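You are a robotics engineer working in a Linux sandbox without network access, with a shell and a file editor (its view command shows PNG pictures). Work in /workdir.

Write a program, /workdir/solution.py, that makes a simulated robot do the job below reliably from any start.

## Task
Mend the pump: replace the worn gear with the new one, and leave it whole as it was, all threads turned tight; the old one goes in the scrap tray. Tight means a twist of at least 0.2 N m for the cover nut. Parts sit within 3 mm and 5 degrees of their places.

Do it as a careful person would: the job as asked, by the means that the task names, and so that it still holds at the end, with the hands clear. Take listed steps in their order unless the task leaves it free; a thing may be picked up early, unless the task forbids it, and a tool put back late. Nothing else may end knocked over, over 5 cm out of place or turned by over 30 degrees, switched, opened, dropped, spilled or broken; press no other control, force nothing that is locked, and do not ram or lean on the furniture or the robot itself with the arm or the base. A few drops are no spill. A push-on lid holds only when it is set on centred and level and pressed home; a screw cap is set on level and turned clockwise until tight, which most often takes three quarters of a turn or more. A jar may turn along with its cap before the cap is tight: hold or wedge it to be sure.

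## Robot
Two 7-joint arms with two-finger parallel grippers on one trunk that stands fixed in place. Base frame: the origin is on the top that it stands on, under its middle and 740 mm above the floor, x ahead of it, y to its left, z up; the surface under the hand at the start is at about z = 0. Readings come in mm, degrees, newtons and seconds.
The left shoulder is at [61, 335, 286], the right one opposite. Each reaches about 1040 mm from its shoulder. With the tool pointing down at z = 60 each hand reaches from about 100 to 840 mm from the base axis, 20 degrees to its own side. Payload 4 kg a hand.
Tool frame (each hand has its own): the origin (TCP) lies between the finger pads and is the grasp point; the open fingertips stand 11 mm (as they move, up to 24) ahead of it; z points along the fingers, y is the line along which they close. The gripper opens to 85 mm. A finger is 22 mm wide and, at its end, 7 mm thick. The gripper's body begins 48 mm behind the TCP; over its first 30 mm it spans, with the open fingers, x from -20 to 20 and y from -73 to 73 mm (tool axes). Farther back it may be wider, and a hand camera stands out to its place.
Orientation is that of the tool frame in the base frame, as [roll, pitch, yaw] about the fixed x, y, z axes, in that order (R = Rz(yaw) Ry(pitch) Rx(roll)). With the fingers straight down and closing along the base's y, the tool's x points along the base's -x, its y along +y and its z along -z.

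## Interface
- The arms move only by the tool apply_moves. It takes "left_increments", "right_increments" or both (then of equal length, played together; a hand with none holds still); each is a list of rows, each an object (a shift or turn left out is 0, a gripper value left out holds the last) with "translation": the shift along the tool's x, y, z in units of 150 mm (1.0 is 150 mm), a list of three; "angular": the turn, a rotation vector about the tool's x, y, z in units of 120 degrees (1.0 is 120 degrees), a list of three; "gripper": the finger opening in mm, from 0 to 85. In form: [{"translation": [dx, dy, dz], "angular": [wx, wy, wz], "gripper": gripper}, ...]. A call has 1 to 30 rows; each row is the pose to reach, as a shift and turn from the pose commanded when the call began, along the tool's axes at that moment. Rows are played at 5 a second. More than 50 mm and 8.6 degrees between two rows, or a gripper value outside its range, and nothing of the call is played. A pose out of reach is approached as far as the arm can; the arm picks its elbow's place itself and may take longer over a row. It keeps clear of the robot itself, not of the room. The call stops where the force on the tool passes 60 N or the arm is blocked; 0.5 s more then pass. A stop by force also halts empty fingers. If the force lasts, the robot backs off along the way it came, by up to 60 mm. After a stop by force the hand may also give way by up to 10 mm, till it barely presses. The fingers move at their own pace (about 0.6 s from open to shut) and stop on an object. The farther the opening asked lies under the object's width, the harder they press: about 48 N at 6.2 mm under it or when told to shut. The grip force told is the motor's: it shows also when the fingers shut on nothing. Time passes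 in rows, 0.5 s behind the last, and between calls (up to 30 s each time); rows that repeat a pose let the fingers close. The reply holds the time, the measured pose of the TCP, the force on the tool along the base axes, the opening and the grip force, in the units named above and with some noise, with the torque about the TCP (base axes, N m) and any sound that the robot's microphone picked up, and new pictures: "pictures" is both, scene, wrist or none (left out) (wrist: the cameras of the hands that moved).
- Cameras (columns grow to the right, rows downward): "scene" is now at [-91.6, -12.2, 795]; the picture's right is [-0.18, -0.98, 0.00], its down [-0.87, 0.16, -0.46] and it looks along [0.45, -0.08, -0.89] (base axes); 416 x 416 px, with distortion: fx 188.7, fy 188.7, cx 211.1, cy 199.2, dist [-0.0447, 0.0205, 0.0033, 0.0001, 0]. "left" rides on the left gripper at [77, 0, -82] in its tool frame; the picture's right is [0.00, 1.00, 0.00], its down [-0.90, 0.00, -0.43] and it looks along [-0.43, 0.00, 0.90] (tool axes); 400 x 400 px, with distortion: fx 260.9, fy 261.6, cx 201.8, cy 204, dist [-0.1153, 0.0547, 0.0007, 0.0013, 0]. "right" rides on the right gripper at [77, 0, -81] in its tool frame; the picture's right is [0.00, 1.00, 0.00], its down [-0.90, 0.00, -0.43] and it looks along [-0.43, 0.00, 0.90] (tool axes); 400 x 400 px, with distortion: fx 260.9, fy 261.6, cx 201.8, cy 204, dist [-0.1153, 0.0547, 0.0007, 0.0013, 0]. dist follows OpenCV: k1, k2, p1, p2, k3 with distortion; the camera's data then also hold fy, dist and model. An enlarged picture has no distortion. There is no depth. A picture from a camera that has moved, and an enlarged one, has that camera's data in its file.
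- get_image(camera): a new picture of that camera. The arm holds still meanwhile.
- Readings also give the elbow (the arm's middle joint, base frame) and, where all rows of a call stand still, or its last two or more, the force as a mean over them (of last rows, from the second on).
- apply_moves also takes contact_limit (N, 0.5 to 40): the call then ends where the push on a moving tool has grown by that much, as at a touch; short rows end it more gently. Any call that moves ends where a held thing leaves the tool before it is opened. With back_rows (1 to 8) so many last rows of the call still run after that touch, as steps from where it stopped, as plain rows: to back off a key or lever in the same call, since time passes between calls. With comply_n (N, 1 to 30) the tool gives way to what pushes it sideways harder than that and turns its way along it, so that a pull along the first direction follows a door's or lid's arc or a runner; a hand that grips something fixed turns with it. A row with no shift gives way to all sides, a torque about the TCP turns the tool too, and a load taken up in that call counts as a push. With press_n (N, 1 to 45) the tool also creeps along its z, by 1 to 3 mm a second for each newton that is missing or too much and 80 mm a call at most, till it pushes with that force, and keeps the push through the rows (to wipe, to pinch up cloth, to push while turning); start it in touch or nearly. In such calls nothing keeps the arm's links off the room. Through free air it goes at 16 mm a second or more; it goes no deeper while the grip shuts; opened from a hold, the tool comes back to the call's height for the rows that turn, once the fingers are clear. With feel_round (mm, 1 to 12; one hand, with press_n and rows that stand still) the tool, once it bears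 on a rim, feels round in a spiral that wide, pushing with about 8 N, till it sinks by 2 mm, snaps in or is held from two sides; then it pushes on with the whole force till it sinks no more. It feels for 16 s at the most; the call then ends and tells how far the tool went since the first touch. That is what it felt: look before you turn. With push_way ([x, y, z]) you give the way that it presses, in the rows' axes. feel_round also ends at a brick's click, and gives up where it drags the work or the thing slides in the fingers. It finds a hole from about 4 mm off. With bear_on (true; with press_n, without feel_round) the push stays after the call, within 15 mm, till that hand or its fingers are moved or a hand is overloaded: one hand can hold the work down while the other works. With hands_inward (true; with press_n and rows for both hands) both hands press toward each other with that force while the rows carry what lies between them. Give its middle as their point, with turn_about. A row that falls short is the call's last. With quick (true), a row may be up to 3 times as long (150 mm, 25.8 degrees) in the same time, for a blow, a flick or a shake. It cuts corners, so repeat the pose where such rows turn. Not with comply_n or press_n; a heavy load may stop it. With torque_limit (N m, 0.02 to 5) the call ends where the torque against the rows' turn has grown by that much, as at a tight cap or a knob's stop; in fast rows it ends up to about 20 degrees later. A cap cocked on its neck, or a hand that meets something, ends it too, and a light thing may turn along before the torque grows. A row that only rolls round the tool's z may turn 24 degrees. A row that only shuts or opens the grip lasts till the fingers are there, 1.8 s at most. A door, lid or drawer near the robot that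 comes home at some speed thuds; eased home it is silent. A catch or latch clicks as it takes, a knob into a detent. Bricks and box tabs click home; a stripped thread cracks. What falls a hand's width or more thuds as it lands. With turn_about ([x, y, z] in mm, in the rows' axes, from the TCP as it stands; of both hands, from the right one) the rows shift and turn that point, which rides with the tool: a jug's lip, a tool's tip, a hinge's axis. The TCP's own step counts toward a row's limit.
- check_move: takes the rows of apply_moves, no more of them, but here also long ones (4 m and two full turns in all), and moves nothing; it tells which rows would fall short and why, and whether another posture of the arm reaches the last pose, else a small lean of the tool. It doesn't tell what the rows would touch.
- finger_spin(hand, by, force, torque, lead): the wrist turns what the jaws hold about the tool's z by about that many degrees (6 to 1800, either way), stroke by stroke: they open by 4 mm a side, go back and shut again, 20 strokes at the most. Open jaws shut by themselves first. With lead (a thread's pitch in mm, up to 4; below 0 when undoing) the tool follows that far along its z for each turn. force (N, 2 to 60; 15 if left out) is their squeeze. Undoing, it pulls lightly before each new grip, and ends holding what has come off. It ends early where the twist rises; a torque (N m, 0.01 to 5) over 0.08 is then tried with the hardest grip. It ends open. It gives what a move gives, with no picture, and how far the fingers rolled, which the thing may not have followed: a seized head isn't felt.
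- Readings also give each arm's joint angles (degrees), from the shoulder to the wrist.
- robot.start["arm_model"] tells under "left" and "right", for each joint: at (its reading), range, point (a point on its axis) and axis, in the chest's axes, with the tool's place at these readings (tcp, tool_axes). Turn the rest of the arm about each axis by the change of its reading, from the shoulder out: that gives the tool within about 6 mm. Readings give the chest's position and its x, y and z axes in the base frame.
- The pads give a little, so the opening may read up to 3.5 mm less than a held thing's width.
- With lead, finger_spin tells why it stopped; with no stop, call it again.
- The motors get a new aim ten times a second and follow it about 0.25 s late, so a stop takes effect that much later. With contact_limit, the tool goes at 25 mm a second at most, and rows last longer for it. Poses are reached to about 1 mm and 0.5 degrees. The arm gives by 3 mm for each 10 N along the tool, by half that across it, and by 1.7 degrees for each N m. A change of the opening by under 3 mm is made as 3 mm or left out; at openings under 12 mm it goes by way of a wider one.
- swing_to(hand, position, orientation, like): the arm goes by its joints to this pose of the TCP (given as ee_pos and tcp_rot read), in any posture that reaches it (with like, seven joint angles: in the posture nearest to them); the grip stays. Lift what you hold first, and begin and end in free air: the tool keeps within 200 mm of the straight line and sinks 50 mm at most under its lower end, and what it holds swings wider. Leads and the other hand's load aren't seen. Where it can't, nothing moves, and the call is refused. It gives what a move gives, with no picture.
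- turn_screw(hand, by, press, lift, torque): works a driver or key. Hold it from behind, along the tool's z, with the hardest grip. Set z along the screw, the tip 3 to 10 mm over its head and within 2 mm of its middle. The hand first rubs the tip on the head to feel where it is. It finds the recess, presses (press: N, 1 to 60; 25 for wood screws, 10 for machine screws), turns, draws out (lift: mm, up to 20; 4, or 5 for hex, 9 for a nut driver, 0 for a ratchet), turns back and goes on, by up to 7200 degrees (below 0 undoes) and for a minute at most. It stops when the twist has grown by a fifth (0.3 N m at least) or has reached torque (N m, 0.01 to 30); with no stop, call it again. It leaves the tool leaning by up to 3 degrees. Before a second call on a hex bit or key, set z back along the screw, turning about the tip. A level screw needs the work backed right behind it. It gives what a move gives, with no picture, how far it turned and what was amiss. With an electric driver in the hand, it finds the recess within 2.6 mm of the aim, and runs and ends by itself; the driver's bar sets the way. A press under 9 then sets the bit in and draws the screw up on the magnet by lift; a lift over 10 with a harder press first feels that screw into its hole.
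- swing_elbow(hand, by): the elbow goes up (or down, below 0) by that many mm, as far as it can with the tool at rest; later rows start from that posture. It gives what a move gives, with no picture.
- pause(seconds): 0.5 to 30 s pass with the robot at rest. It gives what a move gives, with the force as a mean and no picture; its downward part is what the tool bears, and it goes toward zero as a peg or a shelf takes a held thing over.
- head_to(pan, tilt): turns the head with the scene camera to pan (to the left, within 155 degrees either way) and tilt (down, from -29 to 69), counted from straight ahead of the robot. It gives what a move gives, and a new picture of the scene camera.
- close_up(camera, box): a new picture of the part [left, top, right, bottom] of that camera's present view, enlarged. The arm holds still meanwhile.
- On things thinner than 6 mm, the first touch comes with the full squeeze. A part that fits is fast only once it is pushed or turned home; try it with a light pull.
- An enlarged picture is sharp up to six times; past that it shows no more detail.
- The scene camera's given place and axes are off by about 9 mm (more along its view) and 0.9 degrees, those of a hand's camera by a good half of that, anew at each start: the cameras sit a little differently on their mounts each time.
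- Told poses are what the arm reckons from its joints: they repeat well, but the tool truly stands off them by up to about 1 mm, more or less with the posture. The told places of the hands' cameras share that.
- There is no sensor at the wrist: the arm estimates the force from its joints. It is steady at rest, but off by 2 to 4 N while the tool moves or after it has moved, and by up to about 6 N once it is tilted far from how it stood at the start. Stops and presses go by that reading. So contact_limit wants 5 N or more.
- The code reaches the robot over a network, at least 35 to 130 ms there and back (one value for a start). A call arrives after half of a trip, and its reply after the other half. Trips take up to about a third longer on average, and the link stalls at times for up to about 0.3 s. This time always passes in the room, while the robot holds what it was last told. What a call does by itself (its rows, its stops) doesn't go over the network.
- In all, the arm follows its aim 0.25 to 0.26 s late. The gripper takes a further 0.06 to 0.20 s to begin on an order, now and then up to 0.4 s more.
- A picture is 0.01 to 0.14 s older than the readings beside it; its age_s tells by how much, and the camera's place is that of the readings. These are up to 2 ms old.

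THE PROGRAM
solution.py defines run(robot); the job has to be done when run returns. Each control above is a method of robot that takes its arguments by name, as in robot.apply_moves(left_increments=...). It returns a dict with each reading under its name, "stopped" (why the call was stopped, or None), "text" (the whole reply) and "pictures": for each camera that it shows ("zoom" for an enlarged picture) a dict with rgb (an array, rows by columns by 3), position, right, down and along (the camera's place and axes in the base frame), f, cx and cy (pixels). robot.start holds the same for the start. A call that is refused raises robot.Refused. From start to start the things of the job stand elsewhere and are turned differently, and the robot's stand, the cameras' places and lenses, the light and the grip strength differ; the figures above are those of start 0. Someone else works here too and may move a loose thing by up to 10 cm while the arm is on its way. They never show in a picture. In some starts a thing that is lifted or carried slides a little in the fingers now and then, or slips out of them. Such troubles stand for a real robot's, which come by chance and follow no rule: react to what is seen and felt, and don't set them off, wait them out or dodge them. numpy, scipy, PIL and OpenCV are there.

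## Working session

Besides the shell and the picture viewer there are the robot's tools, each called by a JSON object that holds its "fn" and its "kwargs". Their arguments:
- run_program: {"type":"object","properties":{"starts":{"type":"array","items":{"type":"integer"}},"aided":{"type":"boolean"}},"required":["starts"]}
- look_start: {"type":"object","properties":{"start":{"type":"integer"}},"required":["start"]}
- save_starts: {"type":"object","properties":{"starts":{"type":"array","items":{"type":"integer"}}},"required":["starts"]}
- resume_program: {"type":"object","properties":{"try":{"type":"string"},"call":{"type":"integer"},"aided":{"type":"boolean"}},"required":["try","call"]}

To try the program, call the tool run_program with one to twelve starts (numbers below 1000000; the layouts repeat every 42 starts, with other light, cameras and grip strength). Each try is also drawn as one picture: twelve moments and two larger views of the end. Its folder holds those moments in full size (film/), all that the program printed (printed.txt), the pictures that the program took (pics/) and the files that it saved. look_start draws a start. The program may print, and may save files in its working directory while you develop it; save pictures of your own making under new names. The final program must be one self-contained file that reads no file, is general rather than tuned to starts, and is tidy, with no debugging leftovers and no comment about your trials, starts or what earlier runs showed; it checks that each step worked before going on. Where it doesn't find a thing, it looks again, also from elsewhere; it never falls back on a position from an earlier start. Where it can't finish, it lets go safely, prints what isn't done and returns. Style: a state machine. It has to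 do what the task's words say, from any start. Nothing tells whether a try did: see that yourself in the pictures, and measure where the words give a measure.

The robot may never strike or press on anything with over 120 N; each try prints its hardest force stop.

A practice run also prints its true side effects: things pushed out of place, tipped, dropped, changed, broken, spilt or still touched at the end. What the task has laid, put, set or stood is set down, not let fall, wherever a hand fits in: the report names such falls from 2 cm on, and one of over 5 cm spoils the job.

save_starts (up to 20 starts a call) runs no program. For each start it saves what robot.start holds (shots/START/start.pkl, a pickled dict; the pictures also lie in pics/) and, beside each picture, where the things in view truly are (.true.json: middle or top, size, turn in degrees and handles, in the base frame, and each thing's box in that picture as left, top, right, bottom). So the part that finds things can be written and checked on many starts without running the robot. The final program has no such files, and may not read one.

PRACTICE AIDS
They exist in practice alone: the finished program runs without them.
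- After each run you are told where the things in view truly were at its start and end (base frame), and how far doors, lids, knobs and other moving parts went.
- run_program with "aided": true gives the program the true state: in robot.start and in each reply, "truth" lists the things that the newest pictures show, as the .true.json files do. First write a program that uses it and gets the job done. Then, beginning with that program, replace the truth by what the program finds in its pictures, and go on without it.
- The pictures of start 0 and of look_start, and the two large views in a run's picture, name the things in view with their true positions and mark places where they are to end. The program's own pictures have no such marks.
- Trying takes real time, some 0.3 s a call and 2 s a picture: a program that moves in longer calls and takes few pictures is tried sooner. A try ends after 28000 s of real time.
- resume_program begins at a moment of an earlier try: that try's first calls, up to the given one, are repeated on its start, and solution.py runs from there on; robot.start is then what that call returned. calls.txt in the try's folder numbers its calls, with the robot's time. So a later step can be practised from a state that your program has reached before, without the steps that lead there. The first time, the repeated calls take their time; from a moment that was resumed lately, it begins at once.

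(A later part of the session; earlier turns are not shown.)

```bash
cd /workdir; cat src/a_geom.py src/b_shapes.py src/c_view.py
```

```text
"""Mends a gear pump.

A state machine (Job) undoes the two cover nuts, lifts the cover, puts the worn gear into the
scrap tray, meshes the new one, and closes and tightens the pump again. Things are found by
their colours and measured by fitting their shapes to the edges in the hand cameras' pictures.
Every step is checked; after a setback the hands are emptied and the state is entered anew.
"""

import collections
import contextlib
import enum
import functools
import itertools
from dataclasses import dataclass, replace
from typing import Callable, Optional

import cv2
import numpy as np
from scipy.optimize import least_squares
from scipy.spatial.transform import Rotation

# ---------------------------------------------------------------------------
# Geometry. Lengths are in mm, angles in degrees; a pose is a 4 x 4 matrix.
# ---------------------------------------------------------------------------

UP = np.array([0.0, 0.0, 1.0])


def norm(v):
    return float(np.linalg.norm(v))


def wrap(angle, period=360.0):
    return (angle + period / 2) % period - period / 2


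def bearing(v):
    return float(np.degrees(np.arctan2(v[1], v[0])))


def angle_between(a, b):
    return float(np.degrees(np.arctan2(norm(np.cross(a, b)), np.dot(a, b))))


def shift(x=0.0, y=0.0, z=0.0):
    pose = np.eye(4)
    pose[:3, 3] = x, y, z
    return pose


def turn(x=0.0, y=0.0, z=0.0):
    """The pose that turns by a rotation vector."""
    pose = np.eye(4)
    pose[:3, :3] = cv2.Rodrigues(np.radians([x, y, z]))[0]
    return pose


def turn_of(pose):
    return Rotation.from_matrix(pose[:3, :3]).as_rotvec(degrees=True)


def turn_onto(a, b):
    """The least turn that brings direction a onto direction b."""
    axis = np.cross(a, b)
    if norm(axis) < 1e-9:
        axis = np.array([1.0, 0.0, 0.0])
    return turn(*(axis / norm(axis) * angle_between(a, b)))


def inverse(pose):
    return np.linalg.inv(pose)


def place(pose, points):
    return np.asarray(points, float) @ pose[:3, :3].T + pose[:3, 3]


def spot(pose):
    return pose[:3, 3].copy()


def yaw_of(pose):
    return bearing(pose[:3, 0])


def tilt_of(pose):
    return angle_between(pose[:3, 2], UP)


def flat_pose(x, y, yaw, z=0.0):
    return shift(x, y, z) @ turn(z=yaw)


def circle(radius, x=0.0, y=0.0, corners=24):
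    angles = np.arange(corners) * 2 * np.pi / corners
    return np.c_[x + radius * np.cos(angles), y + radius * np.sin(angles)]


def rectangle(x0, x1, y0, y1):
    return np.array([[x0, y0], [x1, y0], [x1, y1], [x0, y1]], float)


def at_height(points, z):
    return np.c_[points, np.full(len(points), float(z))]


class Solid:
    """A convex prism, kept as its corners and as the planes that bound it."""

    def __init__(self, corners, normals, offsets):
        self.corners, self.normals, self.offsets = corners, normals, offsets
        self.low, self.high = corners.min(0), corners.max(0)

    @classmethod
    def prism(cls, outline, z0, z1):
        sides = np.roll(outline, -1, 0) - outline
        normals = np.c_[sides[:, 1], -sides[:, 0]] / np.linalg.norm(sides, axis=1)[:, None]
        return cls(np.r_[at_height(outline, z0), at_height(outline, z1)],
                   np.r_[at_height(normals, 0), [UP, -UP]],
                   np.r_[(normals * outline).sum(1), z1, -z0])

    @classmethod
    def bar(cls, outline, x0, x1):
        """A prism along x, from its outline in y and z."""
        return cls.prism(np.array(outline, float), x0, x1).moved(turn(z=90) @ turn(x=90))

    def moved(self, pose):
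        normals = self.normals @ pose[:3, :3].T
        return Solid(place(pose, self.corners), normals, self.offsets + normals @ pose[:3, 3])

    def clears(self, other, margin):
        """Whether a face of either solid keeps the other one off by the margin."""
        return ((self.low - other.high).max() > margin or (other.low - self.high).max() > margin
                or (other.corners @ self.normals.T - self.offsets).min(0).max() > margin
                or (self.corners @ other.normals.T - other.offsets).min(0).max() > margin)

    def holds(self, points, margin):
        return (points @ self.normals.T - self.offsets).max(1) < margin

    def hides(self, points, eye, skin=0.15):
        """Which points cannot be seen from the eye."""
        height = points @ self.normals.T - self.offsets + skin
        slope = (eye - points) @ self.normals.T
        slope[np.abs(slope) < 1e-9] = 1e-9
        crossing = -height / slope
        enter = np.where(slope < 0, crossing, 0).max(1).clip(0)
        leave = np.where(slope > 0, crossing, 1).min(1).clip(None, 1)
        return enter < leave


class Shape:
    """A thing's solid parts and the edges by which it is known in a picture."""

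    def __init__(self, spacing):
        self.spacing = spacing
        self.solids, self.barrels = [], []
        self.points, self.tangents = np.zeros((0, 3)), np.zeros((0, 3))

    def edge(self, a, b):
        a, b = np.asarray(a, float), np.asarray(b, float)
        count = max(1, round(norm(b - a) / self.spacing))
        steps = (np.arange(count)[:, None] + 0.5) / count
        self.points = np.r_[self.points, a + (b - a) * steps]
        self.tangents = np.r_[self.tangents, np.tile((b - a) / norm(b - a), (count, 1))]

    def outline(self, corners, z):
        for a, b in zip(corners, np.roll(corners, -1, 0)):
            self.edge([*a, z], [*b, z])

    def ring(self, radius, z, x=0.0, y=0.0):
        count = max(10, round(2 * np.pi * radius / self.spacing))
        unit = circle(1.0, corners=count)
        self.points = np.r_[self.points, at_height(unit * radius + [x, y], z)]
        self.tangents = np.r_[self.tangents, at_height(unit[:, ::-1] * [-1, 1], 0)]

    def block(self, corners, z0, z1, edges=()):
        self.solids.append(Solid.prism(corners, z0, z1))
        for z in edges:
            self.outline(corners, z)

    def cylinder(self, radius, z0, z1, x=0.0, y=0.0, edges=()):
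        self.solids.append(Solid.prism(circle(radius, x, y), z0, z1))
        if edges:
            self.barrels.append((np.array([x, y]), radius, z0, z1))
        for z in edges:
            self.ring(radius, z, x, y)

    def add(self, other, pose):
        """Adds another shape that stands upright at a pose."""
        self.solids += other.solids_at(pose)
        self.points = np.r_[self.points, place(pose, other.points)]
        self.tangents = np.r_[self.tangents, other.tangents @ pose[:3, :3].T]
        self.barrels += [(place(pose, [*middle, 0])[:2], radius, z0 + pose[2, 3], z1 + pose[2, 3])
                         for middle, radius, z0, z1 in other.barrels]
        return self

    def solids_at(self, pose):
        return [solid.moved(pose) for solid in self.solids]

    def corners_at(self, pose):
        return place(pose, np.concatenate([solid.corners for solid in self.solids]))

    def seen_edges(self, pose, eye, others=()):
        """Edge points and their tangents, in the shape's frame, that an eye can see."""
        own_eye = place(inverse(pose), eye)
        points, tangents = [self.points], [self.tangents]
        for middle, radius, z0, z1 in self.barrels:
            way = own_eye[:2] - middle
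            if norm(way) > 1.5 * radius:
                spread = np.degrees(np.arccos(radius / norm(way)))
                for angle in np.radians(bearing(way) + np.array([spread, -spread])):
                    side = middle + radius * np.array([np.cos(angle), np.sin(angle)])
                    for z in np.arange(z0 + 1, z1 - 0.5, self.spacing):
                        points.append([[*side, z]])
                        tangents.append([UP])
        points, tangents = np.concatenate(points), np.concatenate(tangents)
        seen = np.ones(len(points), bool)
        for solid in self.solids:
            seen &= ~solid.hides(points, own_eye)
        for solid in others:
            seen &= ~solid.hides(place(pose, points), eye, skin=-0.7)
        return points[seen], tangents[seen]


# ---------------------------------------------------------------------------
# Shapes. Each stands on z = 0; the pump's x runs through its studs.
# ---------------------------------------------------------------------------

PLATE = rectangle(-89.5, 89.5, -69.7, 49.6)
PLATE_TOP, HOUSING_TOP, STUD_TOP = 8.0, 50.9, 76.0
STUDS, POCKETS = (-46.0, 46.0), (-15.25, 15.25)
GEAR_SEAT, NUT_SEAT, THREAD_START = 25.5, 60.0, 66.0
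TOOTH_ANGLE, THREAD_PITCH = 36.0, 1.0
TRAY_FLOOR, TRAY_RIM, TRAY_INSIDE = 4.0, 30.0, (60.0, 50.0)


def pump_shape():
    shape = Shape(4.0)
    shape.block(PLATE, 0, PLATE_TOP, edges=[0, PLATE_TOP])
    shape.outline(rectangle(-75.4, 75.4, -67.4, -51), PLATE_TOP)
    shape.block(rectangle(-58, 58, -26, 26), PLATE_TOP, HOUSING_TOP - 1, edges=[PLATE_TOP, HOUSING_TOP])
    shape.block(rectangle(-11, 11, -48, 48), 18, 42)
    for x in STUDS:
        shape.cylinder(3, HOUSING_TOP, STUD_TOP, x)
    for x in POCKETS:
        shape.edge([x - 3, 19.3, HOUSING_TOP], [x + 3, 19.3, HOUSING_TOP])
        shape.edge([x - 3, -19.3, HOUSING_TOP], [x + 3, -19.3, HOUSING_TOP])
    return shape


def gear_shape():
    """The gear has a stub below and a long shaft above; one tooth points along x."""
    shape = Shape(1.5)
    shape.cylinder(6, 0, 12, edges=[1])
    shape.cylinder(11.3, 12, 25.4)
    shape.cylinder(6, 25.4, 42, edges=[42])
    shape.ring(5, 43)
    tooth = np.array([[11, -1.6], [15.1, -2.1], [17.9, -0.7], [17.9, 0.7], [15.1, 2.1], [11, 1.6]])
    teeth = [tooth @ turn(z=angle)[:2, :2].T for angle in np.arange(0, 360, TOOTH_ANGLE)]
    for corners in teeth:
        shape.block(corners, 12, 25.4)
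        for corner in corners[2:4]:
            shape.edge([*corner, 12], [*corner, 25.4])
    for z in (12, 25.4):
        shape.outline(np.concatenate(teeth), z)
    return shape


def toothless_gear_shape():
    shape = Shape(1.5)
    shape.cylinder(6, 0, 43)
    shape.cylinder(17, 12, 25.4)
    return shape


def nut_shape():
    shape = Shape(1.5)
    shape.cylinder(7.3, 0, 16.5, edges=[0])
    shape.cylinder(13.3, 16.5, 27, edges=[16.5, 27])
    for z in (0, 27):
        shape.ring(3.4, z)
    return shape


def cover_shape():
    shape = Shape(2.5)
    shape.block(rectangle(-58, 58, -26, 26), 0, 9.1, edges=[0, 9.1])
    shape.block(rectangle(-29, 29, -14, 14), 9.1, 20, edges=[9.1, 20])
    shape.block(rectangle(-25, 25, -10, 10), 20, 22)
    for stud, pocket in zip(STUDS, POCKETS):
        shape.ring(3.4, 9.1, stud)
        shape.ring(4.7, 0, stud)
        shape.ring(7.5, 0, pocket)
    return shape


def tray_shape():
    shape = Shape(4.0)
    x, y = TRAY_INSIDE
    shape.block(rectangle(-x - 1.5, x + 1.5, -y - 2.5, y + 2.5), 0, TRAY_FLOOR)
    for quarter, (out, along) in enumerate([(x, y), (y, x)] * 2):
        wall = Shape(shape.spacing)
        wall.block(rectangle(out, out + 4.6, -along - 4.6, along + 4.6), TRAY_FLOOR, TRAY_RIM)
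        wall.edge([out + 4.6, 3 - along, TRAY_RIM], [out + 4.6, along - 3, TRAY_RIM])
        wall.edge([out + 2, 6 - along, 0], [out + 2, along - 6, 0])
        shape.add(wall, turn(z=90 * quarter))
    return shape


def on_leaflet(across, up):
    """A point of the leaflet's leaning face, by its shares of the width and the height."""
    return np.array([420.0 * (across - 0.5), -96.0 + 151.0 * up, 258.0 * up])


def leaflet_shape():
    shape = Shape(16.0)
    shape.solids.append(Solid.bar([[-96, 0], [96, 0], [57, 262]], -210, 210))
    for up in (0.0, 0.46, 0.9, 1.0):
        shape.edge(on_leaflet(0, up), on_leaflet(1, up))
    for across in (0, 1):
        shape.edge(on_leaflet(across, 0), on_leaflet(across, 1))
    for across in (0.26, 0.5, 0.74):
        shape.edge(on_leaflet(across, 0.46), on_leaflet(across, 0.9))
    return shape


PUMP, GEAR, TOOTHLESS_GEAR, NUT = pump_shape(), gear_shape(), toothless_gear_shape(), nut_shape()
COVER, TRAY, LEAFLET = cover_shape(), tray_shape(), leaflet_shape()
LEAFLET_PICTURES = Solid.bar([[-75, 35], [91, 35], [57, 262]], -210, 210)
CLOSED_PUMP = (pump_shape().add(COVER, shift(z=HOUSING_TOP))
               .add(NUT, shift(STUDS[0], 0, NUT_SEAT)).add(NUT, shift(STUDS[1], 0, NUT_SEAT)))

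WRIST_BEHIND_TOOL, FINGER_SOLIDS = 309.5, 6


def fingertips(gap):
    """How far ahead of the TCP the fingertips stand."""
    return 22.5 - 11.5 * (gap / 85.0) ** 2


@functools.lru_cache(maxsize=None)
def hand_shape(gap):
    """The hand in the tool's frame, from the fingertips back to the wrist."""
    shape = Shape(1.0)
    inner, tip = gap / 2, fingertips(gap)
    pad = Solid.bar([[inner, tip - 38], [inner + 8, tip - 38], [inner + 8, tip], [inner, tip]], -11, 11)
    back = Solid.bar([[inner + 6, tip - 40], [inner + 22, tip - 40], [inner + 13, tip - 12],
                      [inner + 6, tip - 5]], -9, 9)
    links = Solid.bar([[8, -62], [62, -75], [inner + 26, tip - 46], [inner + 4, tip - 38]], -18, 18)
    shape.solids = [solid.moved(turn(z=angle)) for solid in (pad, back, links) for angle in (0, 180)]
    shape.block(rectangle(-20, 20, -45, 45), -80, -48)
    shape.cylinder(48, -WRIST_BEHIND_TOOL - 50, -80)
    shape.block(rectangle(30, 92, -45, 45), -180, -84)
    return shape


# ---------------------------------------------------------------------------
# Pictures
# ---------------------------------------------------------------------------

def told_pose(picture):
    """The camera's pose as the robot tells it: x right, y down, z along the view."""
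    pose = shift(*picture["position"])
    axes = np.stack([picture["right"], picture["down"], picture["along"]], 1)
    pose[:3, :3] = Rotation.from_matrix(axes).as_matrix()
    return pose


class Lens:
    def __init__(self, picture):
        self.focal = np.array([picture["f"], picture.get("fy", picture["f"])], float)
        self.centre = np.array([picture["cx"], picture["cy"]], float)
        self.dist = np.array(picture.get("dist", np.zeros(5)), float)
        self.size = np.array(picture["rgb"].shape[1::-1])

    def project(self, points):
        """Pixels of points given in the camera's frame."""
        depth = np.maximum(points[..., 2], 1.0)
        x, y = points[..., 0] / depth, points[..., 1] / depth
        if self.dist.any():
            k1, k2, p1, p2, k3 = self.dist
            r2 = np.minimum(x * x + y * y, 4.0)
            gain = 1 + r2 * (k1 + r2 * (k2 + r2 * k3))
            x, y = (x * gain + 2 * p1 * x * y + p2 * (r2 + 2 * x * x),
                    y * gain + 2 * p2 * x * y + p1 * (r2 + 2 * y * y))
        return np.stack([x, y], -1) * self.focal + self.centre

    def ray(self, pixels):
        ways = np.ones((*pixels.shape[:-1], 3))
        ways[..., :2] = (pixels - self.centre) / self.focal
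        for _ in range(8):
            ways[..., :2] += (pixels - self.project(ways * 100)) / self.focal
        return ways / np.linalg.norm(ways, axis=-1, keepdims=True)

    def shows(self, pixels, margin=2):
        return ((pixels >= margin) & (pixels <= self.size - 1 - margin)).all(-1)


def sample(image, pixels):
    """The image's values at these pixels; 0 outside."""
    flat = np.asarray(pixels, np.float32).reshape(-1, 2)
    count, width = len(flat), 1024
    grid = np.r_[flat, np.zeros((-count % width or width, 2), np.float32)].reshape(-1, width, 2)
    values = cv2.remap(image, grid, None, cv2.INTER_LINEAR, borderMode=cv2.BORDER_CONSTANT)
    values = values.reshape(grid.size // 2, *image.shape[2:])[:count]
    return values.reshape(pixels.shape[:-1] + image.shape[2:])


def ramp(values, low, high):
    return np.clip((values - low) / (high - low), 0, 1).astype(np.float32)


def log_colours(rgb, blur):
    """Brightness, green over blue, and red over green; the last two do not change in a shadow."""
    logs = np.log(cv2.GaussianBlur(rgb.astype(np.float32), (0, 0), blur) + 8)
    red, green, blue = np.moveaxis(logs, 2, 0)
    return np.dstack([(red + green + blue) / 3, green - blue, red - green])


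def table_colour_in(rgb):
    """The commonest light colour of a picture of the table."""
    colours = log_colours(rgb[::2, ::2], 1.0).reshape(-1, 3)
    return np.median(colours[colours[:, 0] >= np.median(colours[:, 0])], 0)


class View:
    """A picture with its camera's pose, which may be off by the doubt. Colours count from the table's."""

    def __init__(self, picture, told, correction, doubt, table_colour, hand=()):
        self.rgb, self.lens, self.doubt = picture["rgb"], Lens(picture), doubt
        self.told, self.table_colour, self.hand = told, table_colour, list(hand)
        self.correct(correction)
        self.smooth = cv2.GaussianBlur(self.rgb.astype(np.float32), (0, 0), 0.8)
        self.level = cv2.GaussianBlur(self.smooth.mean(2), (0, 0), 6) + 30
        self.light, self.ochre, self.red = cv2.split(log_colours(self.rgb, 1.0) - np.float32(table_colour))

    def correct(self, correction):
        self.pose = self.told @ correction
        self.into_camera = inverse(self.pose)
        self.eye = spot(self.pose)

    def project(self, points):
        return self.lens.project(place(self.into_camera, points))

    def ray(self, pixels):
        return self.lens.ray(np.asarray(pixels, float)) @ self.pose[:3, :3].T

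    def on_level(self, pixels, z):
        ways = self.ray(pixels)
        return self.eye + ways * (z - self.eye[2]) / np.minimum(ways[..., 2:], -1e-3)

    def pixels_per_mm(self, point):
        return self.lens.focal[0] / max(place(self.into_camera, point)[2], 1.0)

    def silhouette(self, solids):
        mask = np.zeros(self.light.shape, np.uint8)
        for solid in solids:
            pixels = np.clip(self.project(solid.corners), -2000, 2000)
            hull = cv2.convexHull(np.round(pixels * 16).astype(np.int32))
            cv2.fillConvexPoly(mask, hull, 1, shift=4)
        return mask

    def sees(self, points, solids):
        """Which points are in the picture and not behind the hand or these solids."""
        seen = self.lens.shows(self.project(points), 4)
        for solid in [*self.hand, *solids]:
            seen &= ~solid.hides(points, self.eye, skin=-self.doubt)
        return seen

    def edge_field(self, blur, known):
        """Each pixel's edge strength, as a vector at twice the angle of the edge's normal; none on known solids."""
        rim = 2 * int(0.3 * self.doubt + 3) + 1
        blind = cv2.dilate(self.silhouette([*self.hand, *known]), np.ones((rim, rim), np.uint8))
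        gx, gy = (cv2.Sobel(self.smooth, cv2.CV_32F, *order) / 8 for order in ((1, 0), (0, 1)))
        xx, yy, xy = (gx * gx).mean(2), (gy * gy).mean(2), (gx * gy).mean(2)
        strength = 1 - np.exp(-np.maximum(np.sqrt(xx + yy) / self.level - 0.006, 0) / 0.025)
        strength *= (1 - blind) / (xx + yy + 1e-6)
        return cv2.GaussianBlur(np.dstack([(xx - yy) * strength, 2 * xy * strength]), (0, 0), blur)

    def crossings(self, points, tangents):
        """For edge points: their pixels, and the direction across each edge."""
        pixels = self.project(points)
        along = self.project(points + 0.5 * tangents) - pixels
        along /= np.linalg.norm(along, axis=-1, keepdims=True) + 1e-9
        return pixels, along[..., ::-1] * [-1, 1]

    def contrast(self, pixels, across, step=1.0):
        """How much the colour changes across an edge at these pixels."""
        change = sample(self.smooth, pixels + step * across) - sample(self.smooth, pixels - step * across)
        grey = change.mean(-1, keepdims=True)
        size = np.sqrt((grey ** 2).sum(-1) + 1.5 * ((change - grey) ** 2).sum(-1))
        return size / np.maximum(sample(self.level, pixels), 30) * self.lens.shows(pixels)

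    def nearest_edges(self, pixels, across, reach):
        """The offset to the likeliest edge across each pixel, and its strength from 0 to 1."""
        offsets = np.arange(-np.ceil(reach) - 1, np.ceil(reach) + 1.1, 0.5)
        line = pixels[:, None] + across[:, None] * offsets[:, None]
        along = across[:, None, ::-1] * [1.0, -1.0]
        profile = sum(self.contrast(line + k * along, across[:, None]) for k in (-1.5, 0, 1.5)) / 3
        middle, before, after = profile[:, 1:-1], profile[:, :-2], profile[:, 2:]
        strength = 1 - np.exp(-np.maximum(middle - 0.015, 0) / 0.08)
        peaks = (middle >= before) & (middle > after)
        merit = peaks * strength * (1 + middle) * np.exp(-0.5 * (offsets[1:-1] / (0.6 * reach)) ** 2)
        best = (np.arange(len(pixels)), merit.argmax(1))
        bend = before[best] - 2 * middle[best] + after[best]
        fine = 0.25 * (before[best] - after[best]) / np.minimum(bend, -1e-6)
        return offsets[1:-1][best[1]] + fine.clip(-0.5, 0.5), strength[best] * peaks[best]


def fit_edges(shape, views, pose_for, start, spread, reaches, others=()):
    """Adjusts numbers till the shape's edges lie on edges of the pictures.

    pose_for(numbers, view) gives the shape's pose; spread is how far each number may be
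    expected to lie from its start; reaches is how far edges are sought, in mm, round by round.
    Returns the numbers and the share of the visible edges that was found.
    """
    start, spread = np.array(start, float), np.array(spread, float)
    numbers, share = start.copy(), 0.0
    for reach in reaches:
        slopes, misses, weights, found = [], [], [], []
        for view in views:
            pose = pose_for(numbers, view)
            points, tangents = shape.seen_edges(pose, view.eye, [*view.hand, *others])
            pixels, across = view.crossings(place(pose, points), tangents @ pose[:3, :3].T)
            inside = view.lens.shows(pixels, 4)
            if inside.sum() < 24:
                continue
            points, pixels, across = points[inside], pixels[inside], across[inside]
            reach_px = max(2.0, reach * view.pixels_per_mm(place(pose, points).mean(0)))
            miss, strength = view.nearest_edges(pixels, across, reach_px)
            slope = [((view.project(place(pose_for(numbers + 0.01 * step, view), points)) - pixels)
                      * across).sum(1) / 0.01 for step in np.eye(len(numbers))]
            slopes.append(np.stack(slope, 1) / reach_px)
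            misses.append(miss / reach_px)
            weights.append(strength)
            found.append(ramp(strength, 0.1, 0.4) * (np.abs(miss) < 0.6 * reach_px))
        if not slopes:
            return numbers, 0.0
        slopes, misses, weights = np.concatenate(slopes), np.concatenate(misses), np.concatenate(weights)
        step = np.zeros(len(numbers))
        for width in (1.0, 0.5, 0.25, 0.25):
            trust = weights / (1 + ((misses - slopes @ step) / width) ** 2) ** 2
            step = np.linalg.solve((slopes.T * trust) @ slopes + np.diag(spread ** -2.0),
                                   (slopes.T * trust) @ misses + (start - numbers) / spread ** 2)
        numbers += step
        share = float(np.concatenate(found).mean())
    return numbers, share


def nudge(numbers):
    """The pose for three shifts and three turns."""
    return shift(*numbers[:3]) @ turn(*numbers[3:6])
```

```bash
cd /workdir; cat src/d_find.py src/e_arm.py
```

```text
# ---------------------------------------------------------------------------
# Finding things in pictures
# ---------------------------------------------------------------------------

COARSE_REACHES, FINE_REACHES = (6, 4, 3, 2, 1.3, 0.9, 0.6), (3, 2, 1.3, 0.9, 0.6)
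SWAY = (0.6, 0.6, 0.3)                              # how far two views of one thing may disagree
SIGHT_SPREAD = (0.5, 0.5, 0.75, 0.15, 0.15, 0.15)   # how far the pump's pose from one view may be off
MOUNT_SPREAD = (4.0, 4.0, 8.0, 0.3, 0.3, 0.3)       # how far a hand's camera may sit off its told place


def scarlet(view):
    """For each pixel, how much it has the tray's colour, from 0 to 1."""
    return ramp(view.red, 0.3, 0.48) * (1 - ramp(view.ochre, 0.11, 0.2))


def rust(view):
    """For each pixel, how much it has the worn gear's colour."""
    return ramp(view.ochre, 0.08, 0.16) * ramp(view.red - 0.42 * view.ochre, 0.03, 0.1)


def brass(view):
    """For each pixel, how much it has the colour of the nuts and the new gear."""
    return (ramp(view.ochre, 0.08, 0.19) * ramp(view.red, -0.12, -0.04)
            * (1 - ramp(view.red - 0.45 * view.ochre, 0.06, 0.16)))


def blobs(view, tint, z, least, most, known=()):
    """Patches of a tint whose areas in mm2 fit, as (point at height z, mask), largest first."""
    mask = (tint(view) > 0.5).astype(np.uint8)
    pixels = np.argwhere(mask)[:, ::-1]
    mask[pixels[:, 1], pixels[:, 0]] = view.sees(view.on_level(pixels, z), known)
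    count, labels, stats, middles = cv2.connectedComponentsWithStats(
        cv2.morphologyEx(mask, cv2.MORPH_CLOSE, np.ones((3, 3), np.uint8)))
    found = []
    for label in range(1, count):
        point = view.on_level(middles[label], z)
        area = stats[label, cv2.CC_STAT_AREA] / view.pixels_per_mm(point) ** 2
        if least < area < most and stats[label, cv2.CC_STAT_AREA] >= 6 and norm(point) < 1100:
            found.append((point, labels == label))
    return sorted(found, key=lambda blob: -blob[1].sum())


def grid(half_x, half_y, step):
    """Points of the level z = 0 round the origin."""
    xs, ys = (np.arange(-(half // step), half // step + 1) * step for half in (half_x, half_y))
    return np.array([[x, y, 0.0] for x in xs for y in ys])


def sweep(shape, view, poses, reach, step, others=(), keep=3, known=()):
    """Shifts the shape about each pose; the best placings as (score, pose), best first."""
    field = view.edge_field(max(0.6, 0.45 * step * view.pixels_per_mm(spot(poses[0]))), known)
    offsets, scored = grid(reach, reach, step), []
    for pose in poses:
        points, tangents = shape.seen_edges(pose, view.eye, others)
        if len(points) < 12:
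            continue
        few = np.linspace(0, len(points) - 1, min(len(points), 90)).astype(int)
        points = place(pose, points[few])
        x, y = view.crossings(points, tangents[few] @ pose[:3, :3].T)[1].T
        found = sample(field, view.project(points + offsets[:, None]))
        scores = (found * np.c_[x * x - y * y, 2 * x * y]).sum(2).mean(1)
        scored += [(scores[k], shift(*offsets[k]) @ pose) for k in np.argsort(-scores)[:2]]
    best = []
    for score, pose in sorted(scored, key=lambda item: -item[0]):
        if len(best) < keep and all(norm(spot(pose) - spot(other)) > 2.5 * step
                                    or norm(turn_of(inverse(pose) @ other)) > 15 for _, other in best):
            best.append((score, pose))
    return best


def fit_pose(shape, views, pose, spread, reaches, others=()):
    """Refines a pose by shifts and turns in its own frame; gives it with the share of edges found."""
    def pose_for(numbers, view):
        sway = numbers[6:] if view is views[0] else -numbers[6:]
        return shift(*sway) @ pose @ nudge(numbers)

    spread = [*spread, *SWAY] if len(views) > 1 else spread
    numbers, share = fit_edges(shape, views, pose_for, np.zeros(len(spread)), spread, reaches, others)
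    return pose @ nudge(numbers), share


def merit_of(fit):
    return fit[1]


def on_table(shift_by, turn_by):
    """The spread for a thing that stands level at a known height."""
    return [shift_by, shift_by, 1e-3, 1e-3, 1e-3, turn_by]


def find_standing(shape, view, near, yaws, reach, step, others=()):
    """The best fit of a thing that stands on the level of a point, within reach of that point."""
    poses = [shift(*near) @ turn(z=yaw) for yaw in yaws]
    fits = [fit_pose(shape, [view], pose, on_table(3 * step, 10), step * np.array([2, 1.5, 1, 0.6, 0.4]), others)
            for _, pose in sweep(shape, view, poses, reach, step, others)]
    return max(fits, key=merit_of, default=(None, 0.0))


def find_afloat(shape, view, pose):
    """The pose at which a standing thing seems to be to a camera whose place is not yet known."""
    along = (view.eye - spot(pose)) / norm(view.eye - spot(pose))
    poses = [shift(*(along * closer)) @ pose @ turn(z=yaw) for closer in range(-30, 31, 10) for yaw in (-4, 0, 4)]
    fits = [fit_pose(shape, [view], seed, [8, 8, 15, 1.5, 1.5, 3], (6, *COARSE_REACHES))
            for _, seed in sweep(shape, view, poses, 45, 3, keep=4)]
    return max(fits, key=merit_of, default=(None, 0.0))


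def find_leaflet(view):
    """The pose of the stand with the leaflet, which the arms must keep off; or None."""
    found = []
    for middle in grid(300, 400, 200) + [500, 0, 0]:
        facing = bearing(middle - view.eye) - 90
        poses = [flat_pose(*middle[:2], facing + yaw) for yaw in range(-80, 81, 5)]
        found += sweep(LEAFLET, view, poses, 100, 12, keep=1)
    score, pose = max(found, key=lambda item: item[0], default=(0.0, None))
    return fit_pose(LEAFLET, [view], pose, on_table(30, 10), (20, 12, 8))[0] if score > 0.2 else None


def find_pump(view, known):
    """The closed pump, known by its two brass nuts and then by its edges; or None."""
    nuts = [point for point, _ in blobs(view, brass, NUT_SEAT + 20, 250, 1500, known)]
    fits = []
    for a, b in itertools.permutations(nuts, 2):
        if abs(norm(b - a) - (STUDS[1] - STUDS[0])) < 14:
            yaws = bearing(b - a) + np.array([-4, 0, 4])
            fits.append(find_standing(CLOSED_PUMP, view, (a + b) / 2 * [1, 1, 0], yaws, 12, 3))
    pose, share = max(fits, key=merit_of, default=(None, 0.0))
    return pose if share > 0.5 else None


def coloured(kind, views, pose, others):
    """Whether the thing's colour shows just inside its edges, from 0 to 1."""
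    if kind.tint is None:
        return 1.0
    middle, tints = kind.body.corners_at(np.eye(4)).mean(0), []
    for view in views:
        points, _ = kind.shape.seen_edges(pose, view.eye, [*view.hand, *others])
        pixels = view.project(place(pose, middle + 0.88 * (points - middle)))
        tints.append(sample(kind.tint(view), pixels[view.lens.shows(pixels)]))
    tints = np.concatenate(tints)
    return float(ramp(tints.mean(), 0.15, 0.6)) if len(tints) else 0.0


def mounting(views, poses):
    """A camera's error (six numbers) and a standing thing's x, y and yaw, from its poses in several views."""
    def misses(numbers):
        offs = [inverse(flat_pose(*numbers[6:])) @ view.told @ nudge(numbers[:6]) @ view.into_camera @ pose
                for view, pose in zip(views, poses)]
        return np.r_[np.ravel([np.r_[spot(off), turn_of(off)] / SIGHT_SPREAD for off in offs]),
                     numbers[:6] / MOUNT_SPREAD]

    return least_squares(misses, np.r_[np.zeros(6), poses[0][:2, 3], yaw_of(poses[0])]).x


def crossing_of(views, pixels):
    """The point nearest to the rays through these pixels."""
    sides = [np.eye(3) - np.outer(way, way) for way in map(View.ray, views, pixels)]
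    return np.linalg.lstsq(sum(sides), sum(side @ view.eye for side, view in zip(sides, views)), rcond=None)[0]


def middle_of(mask):
    moments = cv2.moments(mask, True)
    return np.array([moments["m10"], moments["m01"]]) / moments["m00"]


def overlap(view, mask, solids):
    """How well the solids' silhouette matches a mask, from 0 to 1."""
    drawn = view.silhouette(solids)
    return np.count_nonzero(drawn & mask) / max(np.count_nonzero(drawn | mask), 1)


def left_out(kind, views, pose):
    """How much of the thing's colour shows just outside its silhouette, as a share of that."""
    if kind.tint is None:
        return 0.0
    shares = []
    for view in views:
        drawn = view.silhouette(kind.body.solids_at(pose))
        off = cv2.distanceTransform(1 - drawn, cv2.DIST_L2, 3) / view.pixels_per_mm(spot(pose))
        shares.append(kind.tint(view)[(off > 1.5) & (off < 8)].sum() / max(drawn.sum(), 1))
    return float(np.mean(shares))


def lying_poses(kind, views, masks):
    """Poses of a round thing whose silhouettes match the masks: one for each way to rest, and some more."""
    masks = [cv2.morphologyEx(mask.astype(np.uint8), cv2.MORPH_CLOSE, cv2.getStructuringElement(
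        cv2.MORPH_ELLIPSE, (31, 31))) for mask in masks]
    target = crossing_of(views, [middle_of(mask) for mask in masks])
    middle = kind.body.corners_at(np.eye(4)).mean(0)

    def best_for(tilt):
        scored = []
        for yaw in np.linspace(0, 360, 1 + int(29 * np.sin(np.radians(tilt))), endpoint=False):
            pose = shift(*target) @ turn(z=yaw) @ turn(y=tilt) @ shift(*-middle)
            drawn = [view.silhouette(kind.body.solids_at(pose)) for view in views]
            if all(mask.any() for mask in drawn):
                pose = shift(*(target - crossing_of(views, map(middle_of, drawn)))) @ pose
                solids = kind.body.solids_at(pose)
                scored.append((sum(overlap(*pair, solids) for pair in zip(views, masks)), pose))
        return max(scored, key=lambda item: item[0], default=(0.0, shift(*target)))

    leaning = sorted(map(best_for, range(10, 180, 15)), key=lambda item: -item[0])
    return [pose for _, pose in [*map(best_for, kind.rests), *leaning[:3]]]


def shaken(kind, pose):
    """Poses a little higher or lower than this one, and leaning a little otherwise."""
    middle = kind.body.corners_at(pose).mean(0)
    return [shift(*middle) @ shift(z=rise) @ turn(x, y) @ shift(*-middle) @ pose
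            for rise in (-4, 4) for x, y in ((12, 0), (-12, 0), (0, 12), (0, -12))]


def standing_on(level, kind, pose):
    """The pose moved up or down till the thing's lowest corner is on the level."""
    return shift(z=level - kind.body.corners_at(pose)[:, 2].min()) @ pose


def settled(kind, pose):
    """A thing that seems to be a little in or over the table is on it."""
    resting = standing_on(0, kind, pose)
    return resting if abs(resting[2, 3] - pose[2, 3]) < 3 else pose


def resting_poses(kind, view, point, levels, attitudes, keep):
    """For each level and attitude, the poses near a point that match a view's edges best."""
    found = []
    for level, attitude in itertools.product(levels, attitudes):
        upright = abs(attitude[2, 2]) > 0.999
        pose = standing_on(level, kind, attitude)
        poses = [flat_pose(*point[:2], yaw) @ pose for yaw in (range(0, 180, 4) if upright else range(0, 360, 8))]
        found += sweep(kind.shape, view, poses, *((45, 3) if upright else (60, 4)), keep=keep)
    return [pose for _, pose in found]


def outlines(kind, view, known):
    """Points of the table at which a flat thing's edges seem to be, whichever side is up."""
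    middle = view.on_level(view.lens.size * [0.5, 0.4], 0)
    reach = min(0.7 * view.lens.size[0] / view.pixels_per_mm(middle), 300)
    poses = [flat_pose(*middle[:2], yaw) @ standing_on(0, kind, turn(x=roll))
             for yaw in range(0, 180, 6) for roll in (0, 180)]
    points = []
    for score, pose in sweep(kind.shape, view, poses, reach, max(4.0, reach / 45), keep=20, known=known):
        point = kind.body.corners_at(pose).mean(0)
        if (score > 0.19 and all(norm(point - other) > kind.radius for other in points)
                and not any(solid.holds(point[None] * [1, 1, 0], 2.0)[0] for solid in known)):
            points.append(point)
    return points[:2]


def clutter(view):
    """For each pixel, how far the picture round it is from plain table; plain under 1."""
    grey = cv2.GaussianBlur(view.light, (0, 0), 0.8)
    steps = cv2.morphologyEx(grey, cv2.MORPH_GRADIENT, np.ones((5, 5), np.uint8))
    return np.maximum.reduce([steps / 0.16, (np.abs(view.ochre) + np.abs(view.red)) / 0.2, -view.light / 0.9])


def strangers(views, middle, radius, known):
    """Points of the air round a thing at which all views show something that is not known."""
    points = np.concatenate([grid(110, 110, 5) + [*middle[:2], z] for z in (10, 25, 40)])
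    points = points[np.linalg.norm((points - middle)[:, :2], axis=1) > radius + 3]
    for view in views:
        filled = cv2.morphologyEx(clutter(view), cv2.MORPH_CLOSE, np.ones((15, 15), np.uint8))
        pixels = view.project(points)
        points = points[view.sees(view.on_level(pixels, 0), known) & (sample(filled, pixels) > 1)]
    return points


# ---------------------------------------------------------------------------
# The robot
# ---------------------------------------------------------------------------

FINGERS_DOWN = turn(x=180)
UPPER_ARM, FOREARM = 421.0, 314.0
WRIST_SPAN = (252.0, 722.0)
MOST_TWIST, MOST_WRIST_BEND = 160.0, 110.0
ROW_STEP, ROW_TURN, ROW_ROLL, MOST_ROWS = 36.0, 7.5, 23.5, 30
TRAVEL_HEIGHTS = (0.0, 160.0, 220.0, 300.0, 390.0)


class Setback(Exception):
    """A step did not come out as it should."""


class Link:
    """Passes calls to the robot and keeps its newest readings."""

    def __init__(self, robot):
        self.robot, self.start, self.readings = robot, robot.start, dict(robot.start)

    def call(self, name, **arguments):
        try:
            reply = getattr(self.robot, name)(**arguments)
        except self.robot.Refused as refusal:
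            raise Setback(f"{name} was refused: {refusal}") from refusal
        self.readings.update(reply)
        return reply


def between(start, goal, share):
    pose = start @ turn(*(share * turn_of(inverse(start) @ goal)))
    pose[:3, 3] += share * (spot(goal) - spot(start))
    return pose


def rows_between(start, goal, step=ROW_STEP):
    return max(norm(spot(goal) - spot(start)) / step, norm(turn_of(inverse(start) @ goal)) / ROW_TURN)


def line(start, goal, step=ROW_STEP):
    count = int(np.ceil(rows_between(start, goal, step) - 1e-6))
    return [between(start, goal, (k + 1) / count) for k in range(count)]


def raised(pose, height):
    return shift(z=max(0.0, height - pose[2, 3])) @ pose


def lean_of(pose):
    return 180.0 - tilt_of(pose)


def strain_of(pose):
    """The cost of the hand's lean."""
    return lean_of(pose) + 3 * max(0.0, lean_of(pose) - 48)


class Arm:
    """One arm: where it can go, how it gets there, and what it holds."""

    def __init__(self, link, side):
        self.link, self.side = link, side
        self.outward = 1.0 if side == "left" else -1.0
        first, second = link.start["arm_model"][side]["point"][:2]
        self.shoulder = np.add([*first[:2], second[2]], link.start["chest position"])
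        self.aim = self.pose
        self.held, self.hold, self.held_width = None, np.eye(4), 0.0

    def reading(self, name):
        return self.link.readings[f"{self.side}_{name}"]

    @property
    def pose(self):
        pose = shift(*self.reading("ee_pos"))
        pose[:3, :3] = Rotation.from_euler("xyz", self.reading("tcp_rot"), degrees=True).as_matrix()
        return pose

    @property
    def gap(self):
        return float(self.reading("finger_gap"))

    def polar(self, pose):
        """The wrist's radius and azimuth, the TCP's height, the hand's twist and its two leans."""
        out = place(pose, [0, 0, -WRIST_BEHIND_TOOL]) - self.shoulder
        seen_along = turn(z=-bearing(out)) @ pose
        lean = turn_onto(-UP, seen_along[:3, 2])
        twist = yaw_of(inverse(lean) @ seen_along)
        return np.array([norm(out[:2]), bearing(out), pose[2, 3], twist, *turn_of(lean)[:2]])

    def from_polar(self, radius, azimuth, height, twist, lean_x=0.0, lean_y=0.0):
        pose = (shift(*self.shoulder) @ turn(z=azimuth) @ shift(radius) @ turn(lean_x, lean_y)
                @ turn(z=twist) @ FINGERS_DOWN @ shift(z=WRIST_BEHIND_TOOL))
        pose[2, 3] = height
        return pose

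    def twist(self):
        """The present twist, counted the way that the last joint is wound."""
        wound = -self.outward * self.reading("joint angles")[6]
        return wound + wrap(self.polar(self.aim)[3] - wound)

    def is_wound_up(self):
        """Whether the first joint faces away from the wrist, which soon brings it to its end."""
        return abs(wrap(self.reading("joint angles")[0] + self.outward * self.polar(self.aim)[1])) > 100

    def unwind(self):
        """Changes to the plain posture, with the elbow up, for the hand's present pose."""
        _, azimuth, _, twist, _, _ = self.polar(self.aim)
        self.link.call("swing_to", hand=self.side, position=self.reading("ee_pos"), orientation=self.reading("tcp_rot"),
                       like=[-self.outward * azimuth, 20, 0, 80, 0, 80, -self.outward * twist])
        self.aim = self.pose
        self.mind_load(None)

    def in_reach(self, pose):
        out = place(pose, [0, 0, -WRIST_BEHIND_TOOL]) - self.shoulder
        span = norm(out)
        if not WRIST_SPAN[0] < span < WRIST_SPAN[1]:
            return False
        droop = np.degrees(np.arccos((span ** 2 + FOREARM ** 2 - UPPER_ARM ** 2) / (2 * span * FOREARM)))
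        forearm = (turn(z=bearing(out)) @ turn(y=angle_between(out, UP) + droop))[:3, 2]
        return angle_between(forearm, pose[:3, 2]) < MOST_WRIST_BEND and abs(self.polar(pose)[3]) < MOST_TWIST

    def effort(self, pose):
        """A measure of how long the way to a pose is and how awkward the pose."""
        radius, _, _, twist, _, _ = self.polar(pose)
        stretch = max(0.0, 290 - radius, radius - 660)
        return (0.1 * norm(spot(pose) - spot(self.aim)) + 0.2 * abs(twist - self.twist())
                + 0.5 * max(0.0, abs(twist) - 110) + 0.3 * stretch + strain_of(pose))

    def is_clear(self, pose, gap, obstacles, margin, load=()):
        solids = [solid.moved(pose) for solid in [*hand_shape(round(gap)).solids, *load]]
        return all(solid.low[2] > margin and all(solid.clears(other, margin) for other in obstacles)
                   for solid in solids)

    def arc(self, start, goal):
        """Poses from start to goal that go round the shoulder."""
        first, last = self.polar(start), self.polar(goal)
        first[3] = self.twist()

        def poses(count):
            return [self.from_polar(*values) for values in np.linspace(first, last, count + 1)]

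        rough = poses(8)
        return poses(int(np.ceil(8 * max(map(rows_between, rough, rough[1:])) + 1e-6)))[1:]

    def route(self, goal, gap, obstacles):
        """The lowest clear way to the goal, or None."""
        load = self.held.kind.body.solids_at(self.hold) if self.held else ()
        gap = self.gap if self.held else max(gap, self.gap)
        for height in TRAVEL_HEIGHTS:
            start, end = raised(self.aim, height), raised(goal, height)
            poses = self.arc(start, end) + line(end, goal)
            if all(self.is_clear(pose, gap, obstacles, 8.0, load) for pose in poses[::-1]):
                return line(self.aim, start) + poses
        return None

    def rows(self, poses, gap=None):
        rows, last = [], np.zeros(3)
        for pose in poses:
            step = inverse(self.aim) @ pose
            short = turn_of(step)
            long = short * (1 - 360 / max(norm(short), 1e-9))
            last = min((short, long), key=lambda way: norm(way - last))
            rows.append({"translation": (spot(step) / 150).tolist(), "angular": (last / 120).tolist()})
            if gap is not None:
                rows[-1]["gripper"] = float(gap)
        return {f"{self.side}_increments": rows}

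    def can_follow(self, poses):
        few = poses[::-int(np.ceil(len(poses) / MOST_ROWS))][::-1]
        return f"{self.side} hand would fall short" not in self.link.call("check_move", **self.rows(few))

    def play(self, poses, gap=None, **limits):
        """Plays poses as rows; tells why they were cut short, or None."""
        for first in range(0, len(poses), MOST_ROWS):
            some = poses[first:first + MOST_ROWS]
            reply = self.link.call("apply_moves", **self.rows(some, gap), **limits)
            why = reply["stopped"] or ("out of reach" if "out of reach" in reply["text"] else None)
            self.aim = self.pose if why or "press_n" in limits else some[-1]
            self.mind_load(why)
            if why:
                return why
        return None

    def mind_load(self, why):
        part = self.held
        if part:
            part.pose = self.pose @ self.hold
            if self.gap < self.held_width - 5 or "left the tool" in (why or ""):
                self.held, part.sure = None, False
                raise Setback(f"the {part.kind.name} left the fingers")

    def travel(self, poses, gap=None):
        """Moves through free air."""
        why = self.play(poses or [self.aim], gap)
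        if why:
            raise Setback(f"the {self.side} arm fell short: {why}")
        far_off = norm(spot(self.pose) - spot(self.aim)) > 3
        self.aim = between(self.aim, self.pose, 1.0 if far_off else 0.3)

    def slide(self, goal, gap=None):
        self.travel(line(self.aim, goal), gap)

    def feel_to(self, goal, force):
        """Goes straight toward the goal till it touches; tells how far it stayed short."""
        start = self.aim
        way = spot(goal) - spot(start)
        why = self.play(line(start, goal, 6.0), contact_limit=force)
        share = (spot(self.pose) - spot(start)) @ way / max(way @ way, 1e-6)
        if why and "row's line" in why:
            self.aim = between(start, goal, share)
        return (1 - share) * norm(way)

    def rolled(self, angle, rise=0.0):
        """Poses that turn the hand about its own axis, anticlockwise from above, while it rises."""
        count = max(1, int(np.ceil(abs(angle) / ROW_ROLL)))
        return [self.aim @ shift(z=-rise * k / count) @ turn(z=-angle * k / count) for k in range(1, count + 1)]

    def set_gap(self, gap):
        self.play([self.aim], gap)

    def grip(self, width):
        self.set_gap(0)
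        if not width - 4.5 < self.gap < width + 3:
            raise Setback(f"the fingers shut at {self.gap:.0f} mm, not at {width:.0f} mm")

    def take_hold(self, part, width):
        self.grip(width)
        self.held, self.hold, self.held_width = part, inverse(self.pose) @ part.pose, width

    def let_go(self, gap):
        self.held = None
        self.set_gap(gap)


class Camera:
    """The scene camera, or the one on an arm's hand."""

    def __init__(self, link, arm=None):
        self.link, self.arm = link, arm
        self.name = arm.side if arm else "scene"
        self.mount = inverse(arm.pose) @ told_pose(link.start["pictures"][arm.side]) if arm else None
        self.correction, self.calibrated, self.colours = np.eye(4), False, []

    def view_of(self, picture):
        told, fingers = told_pose(picture), []
        if self.arm:
            told[:3, 3] = place(self.arm.pose, spot(self.mount))
            fingers = hand_shape(round(self.arm.gap)).solids_at(self.arm.pose)[:FINGER_SOLIDS]
        return View(picture, told, self.correction, 3.0 if self.arm else 25.0, np.median(self.colours, 0), fingers)

    def shoot(self):
        picture = self.link.call("get_image", camera=self.name)["pictures"][self.name]
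        self.colours.append(table_colour_in(picture["rgb"]))
        return self.view_of(picture)

    def close_up(self, view, point, radius):
        """An enlarged picture round a point of the present view."""
        size = view.lens.size.min()
        half = int(np.clip(radius * view.pixels_per_mm(point), size / 12, size / 2))
        left, top = np.clip(view.project(point) - half, 0, size - 2 * half).astype(int).tolist()
        reply = self.link.call("close_up", camera=self.name, box=[left, top, left + 2 * half, top + 2 * half])
        return self.view_of(reply["pictures"]["zoom"])
```

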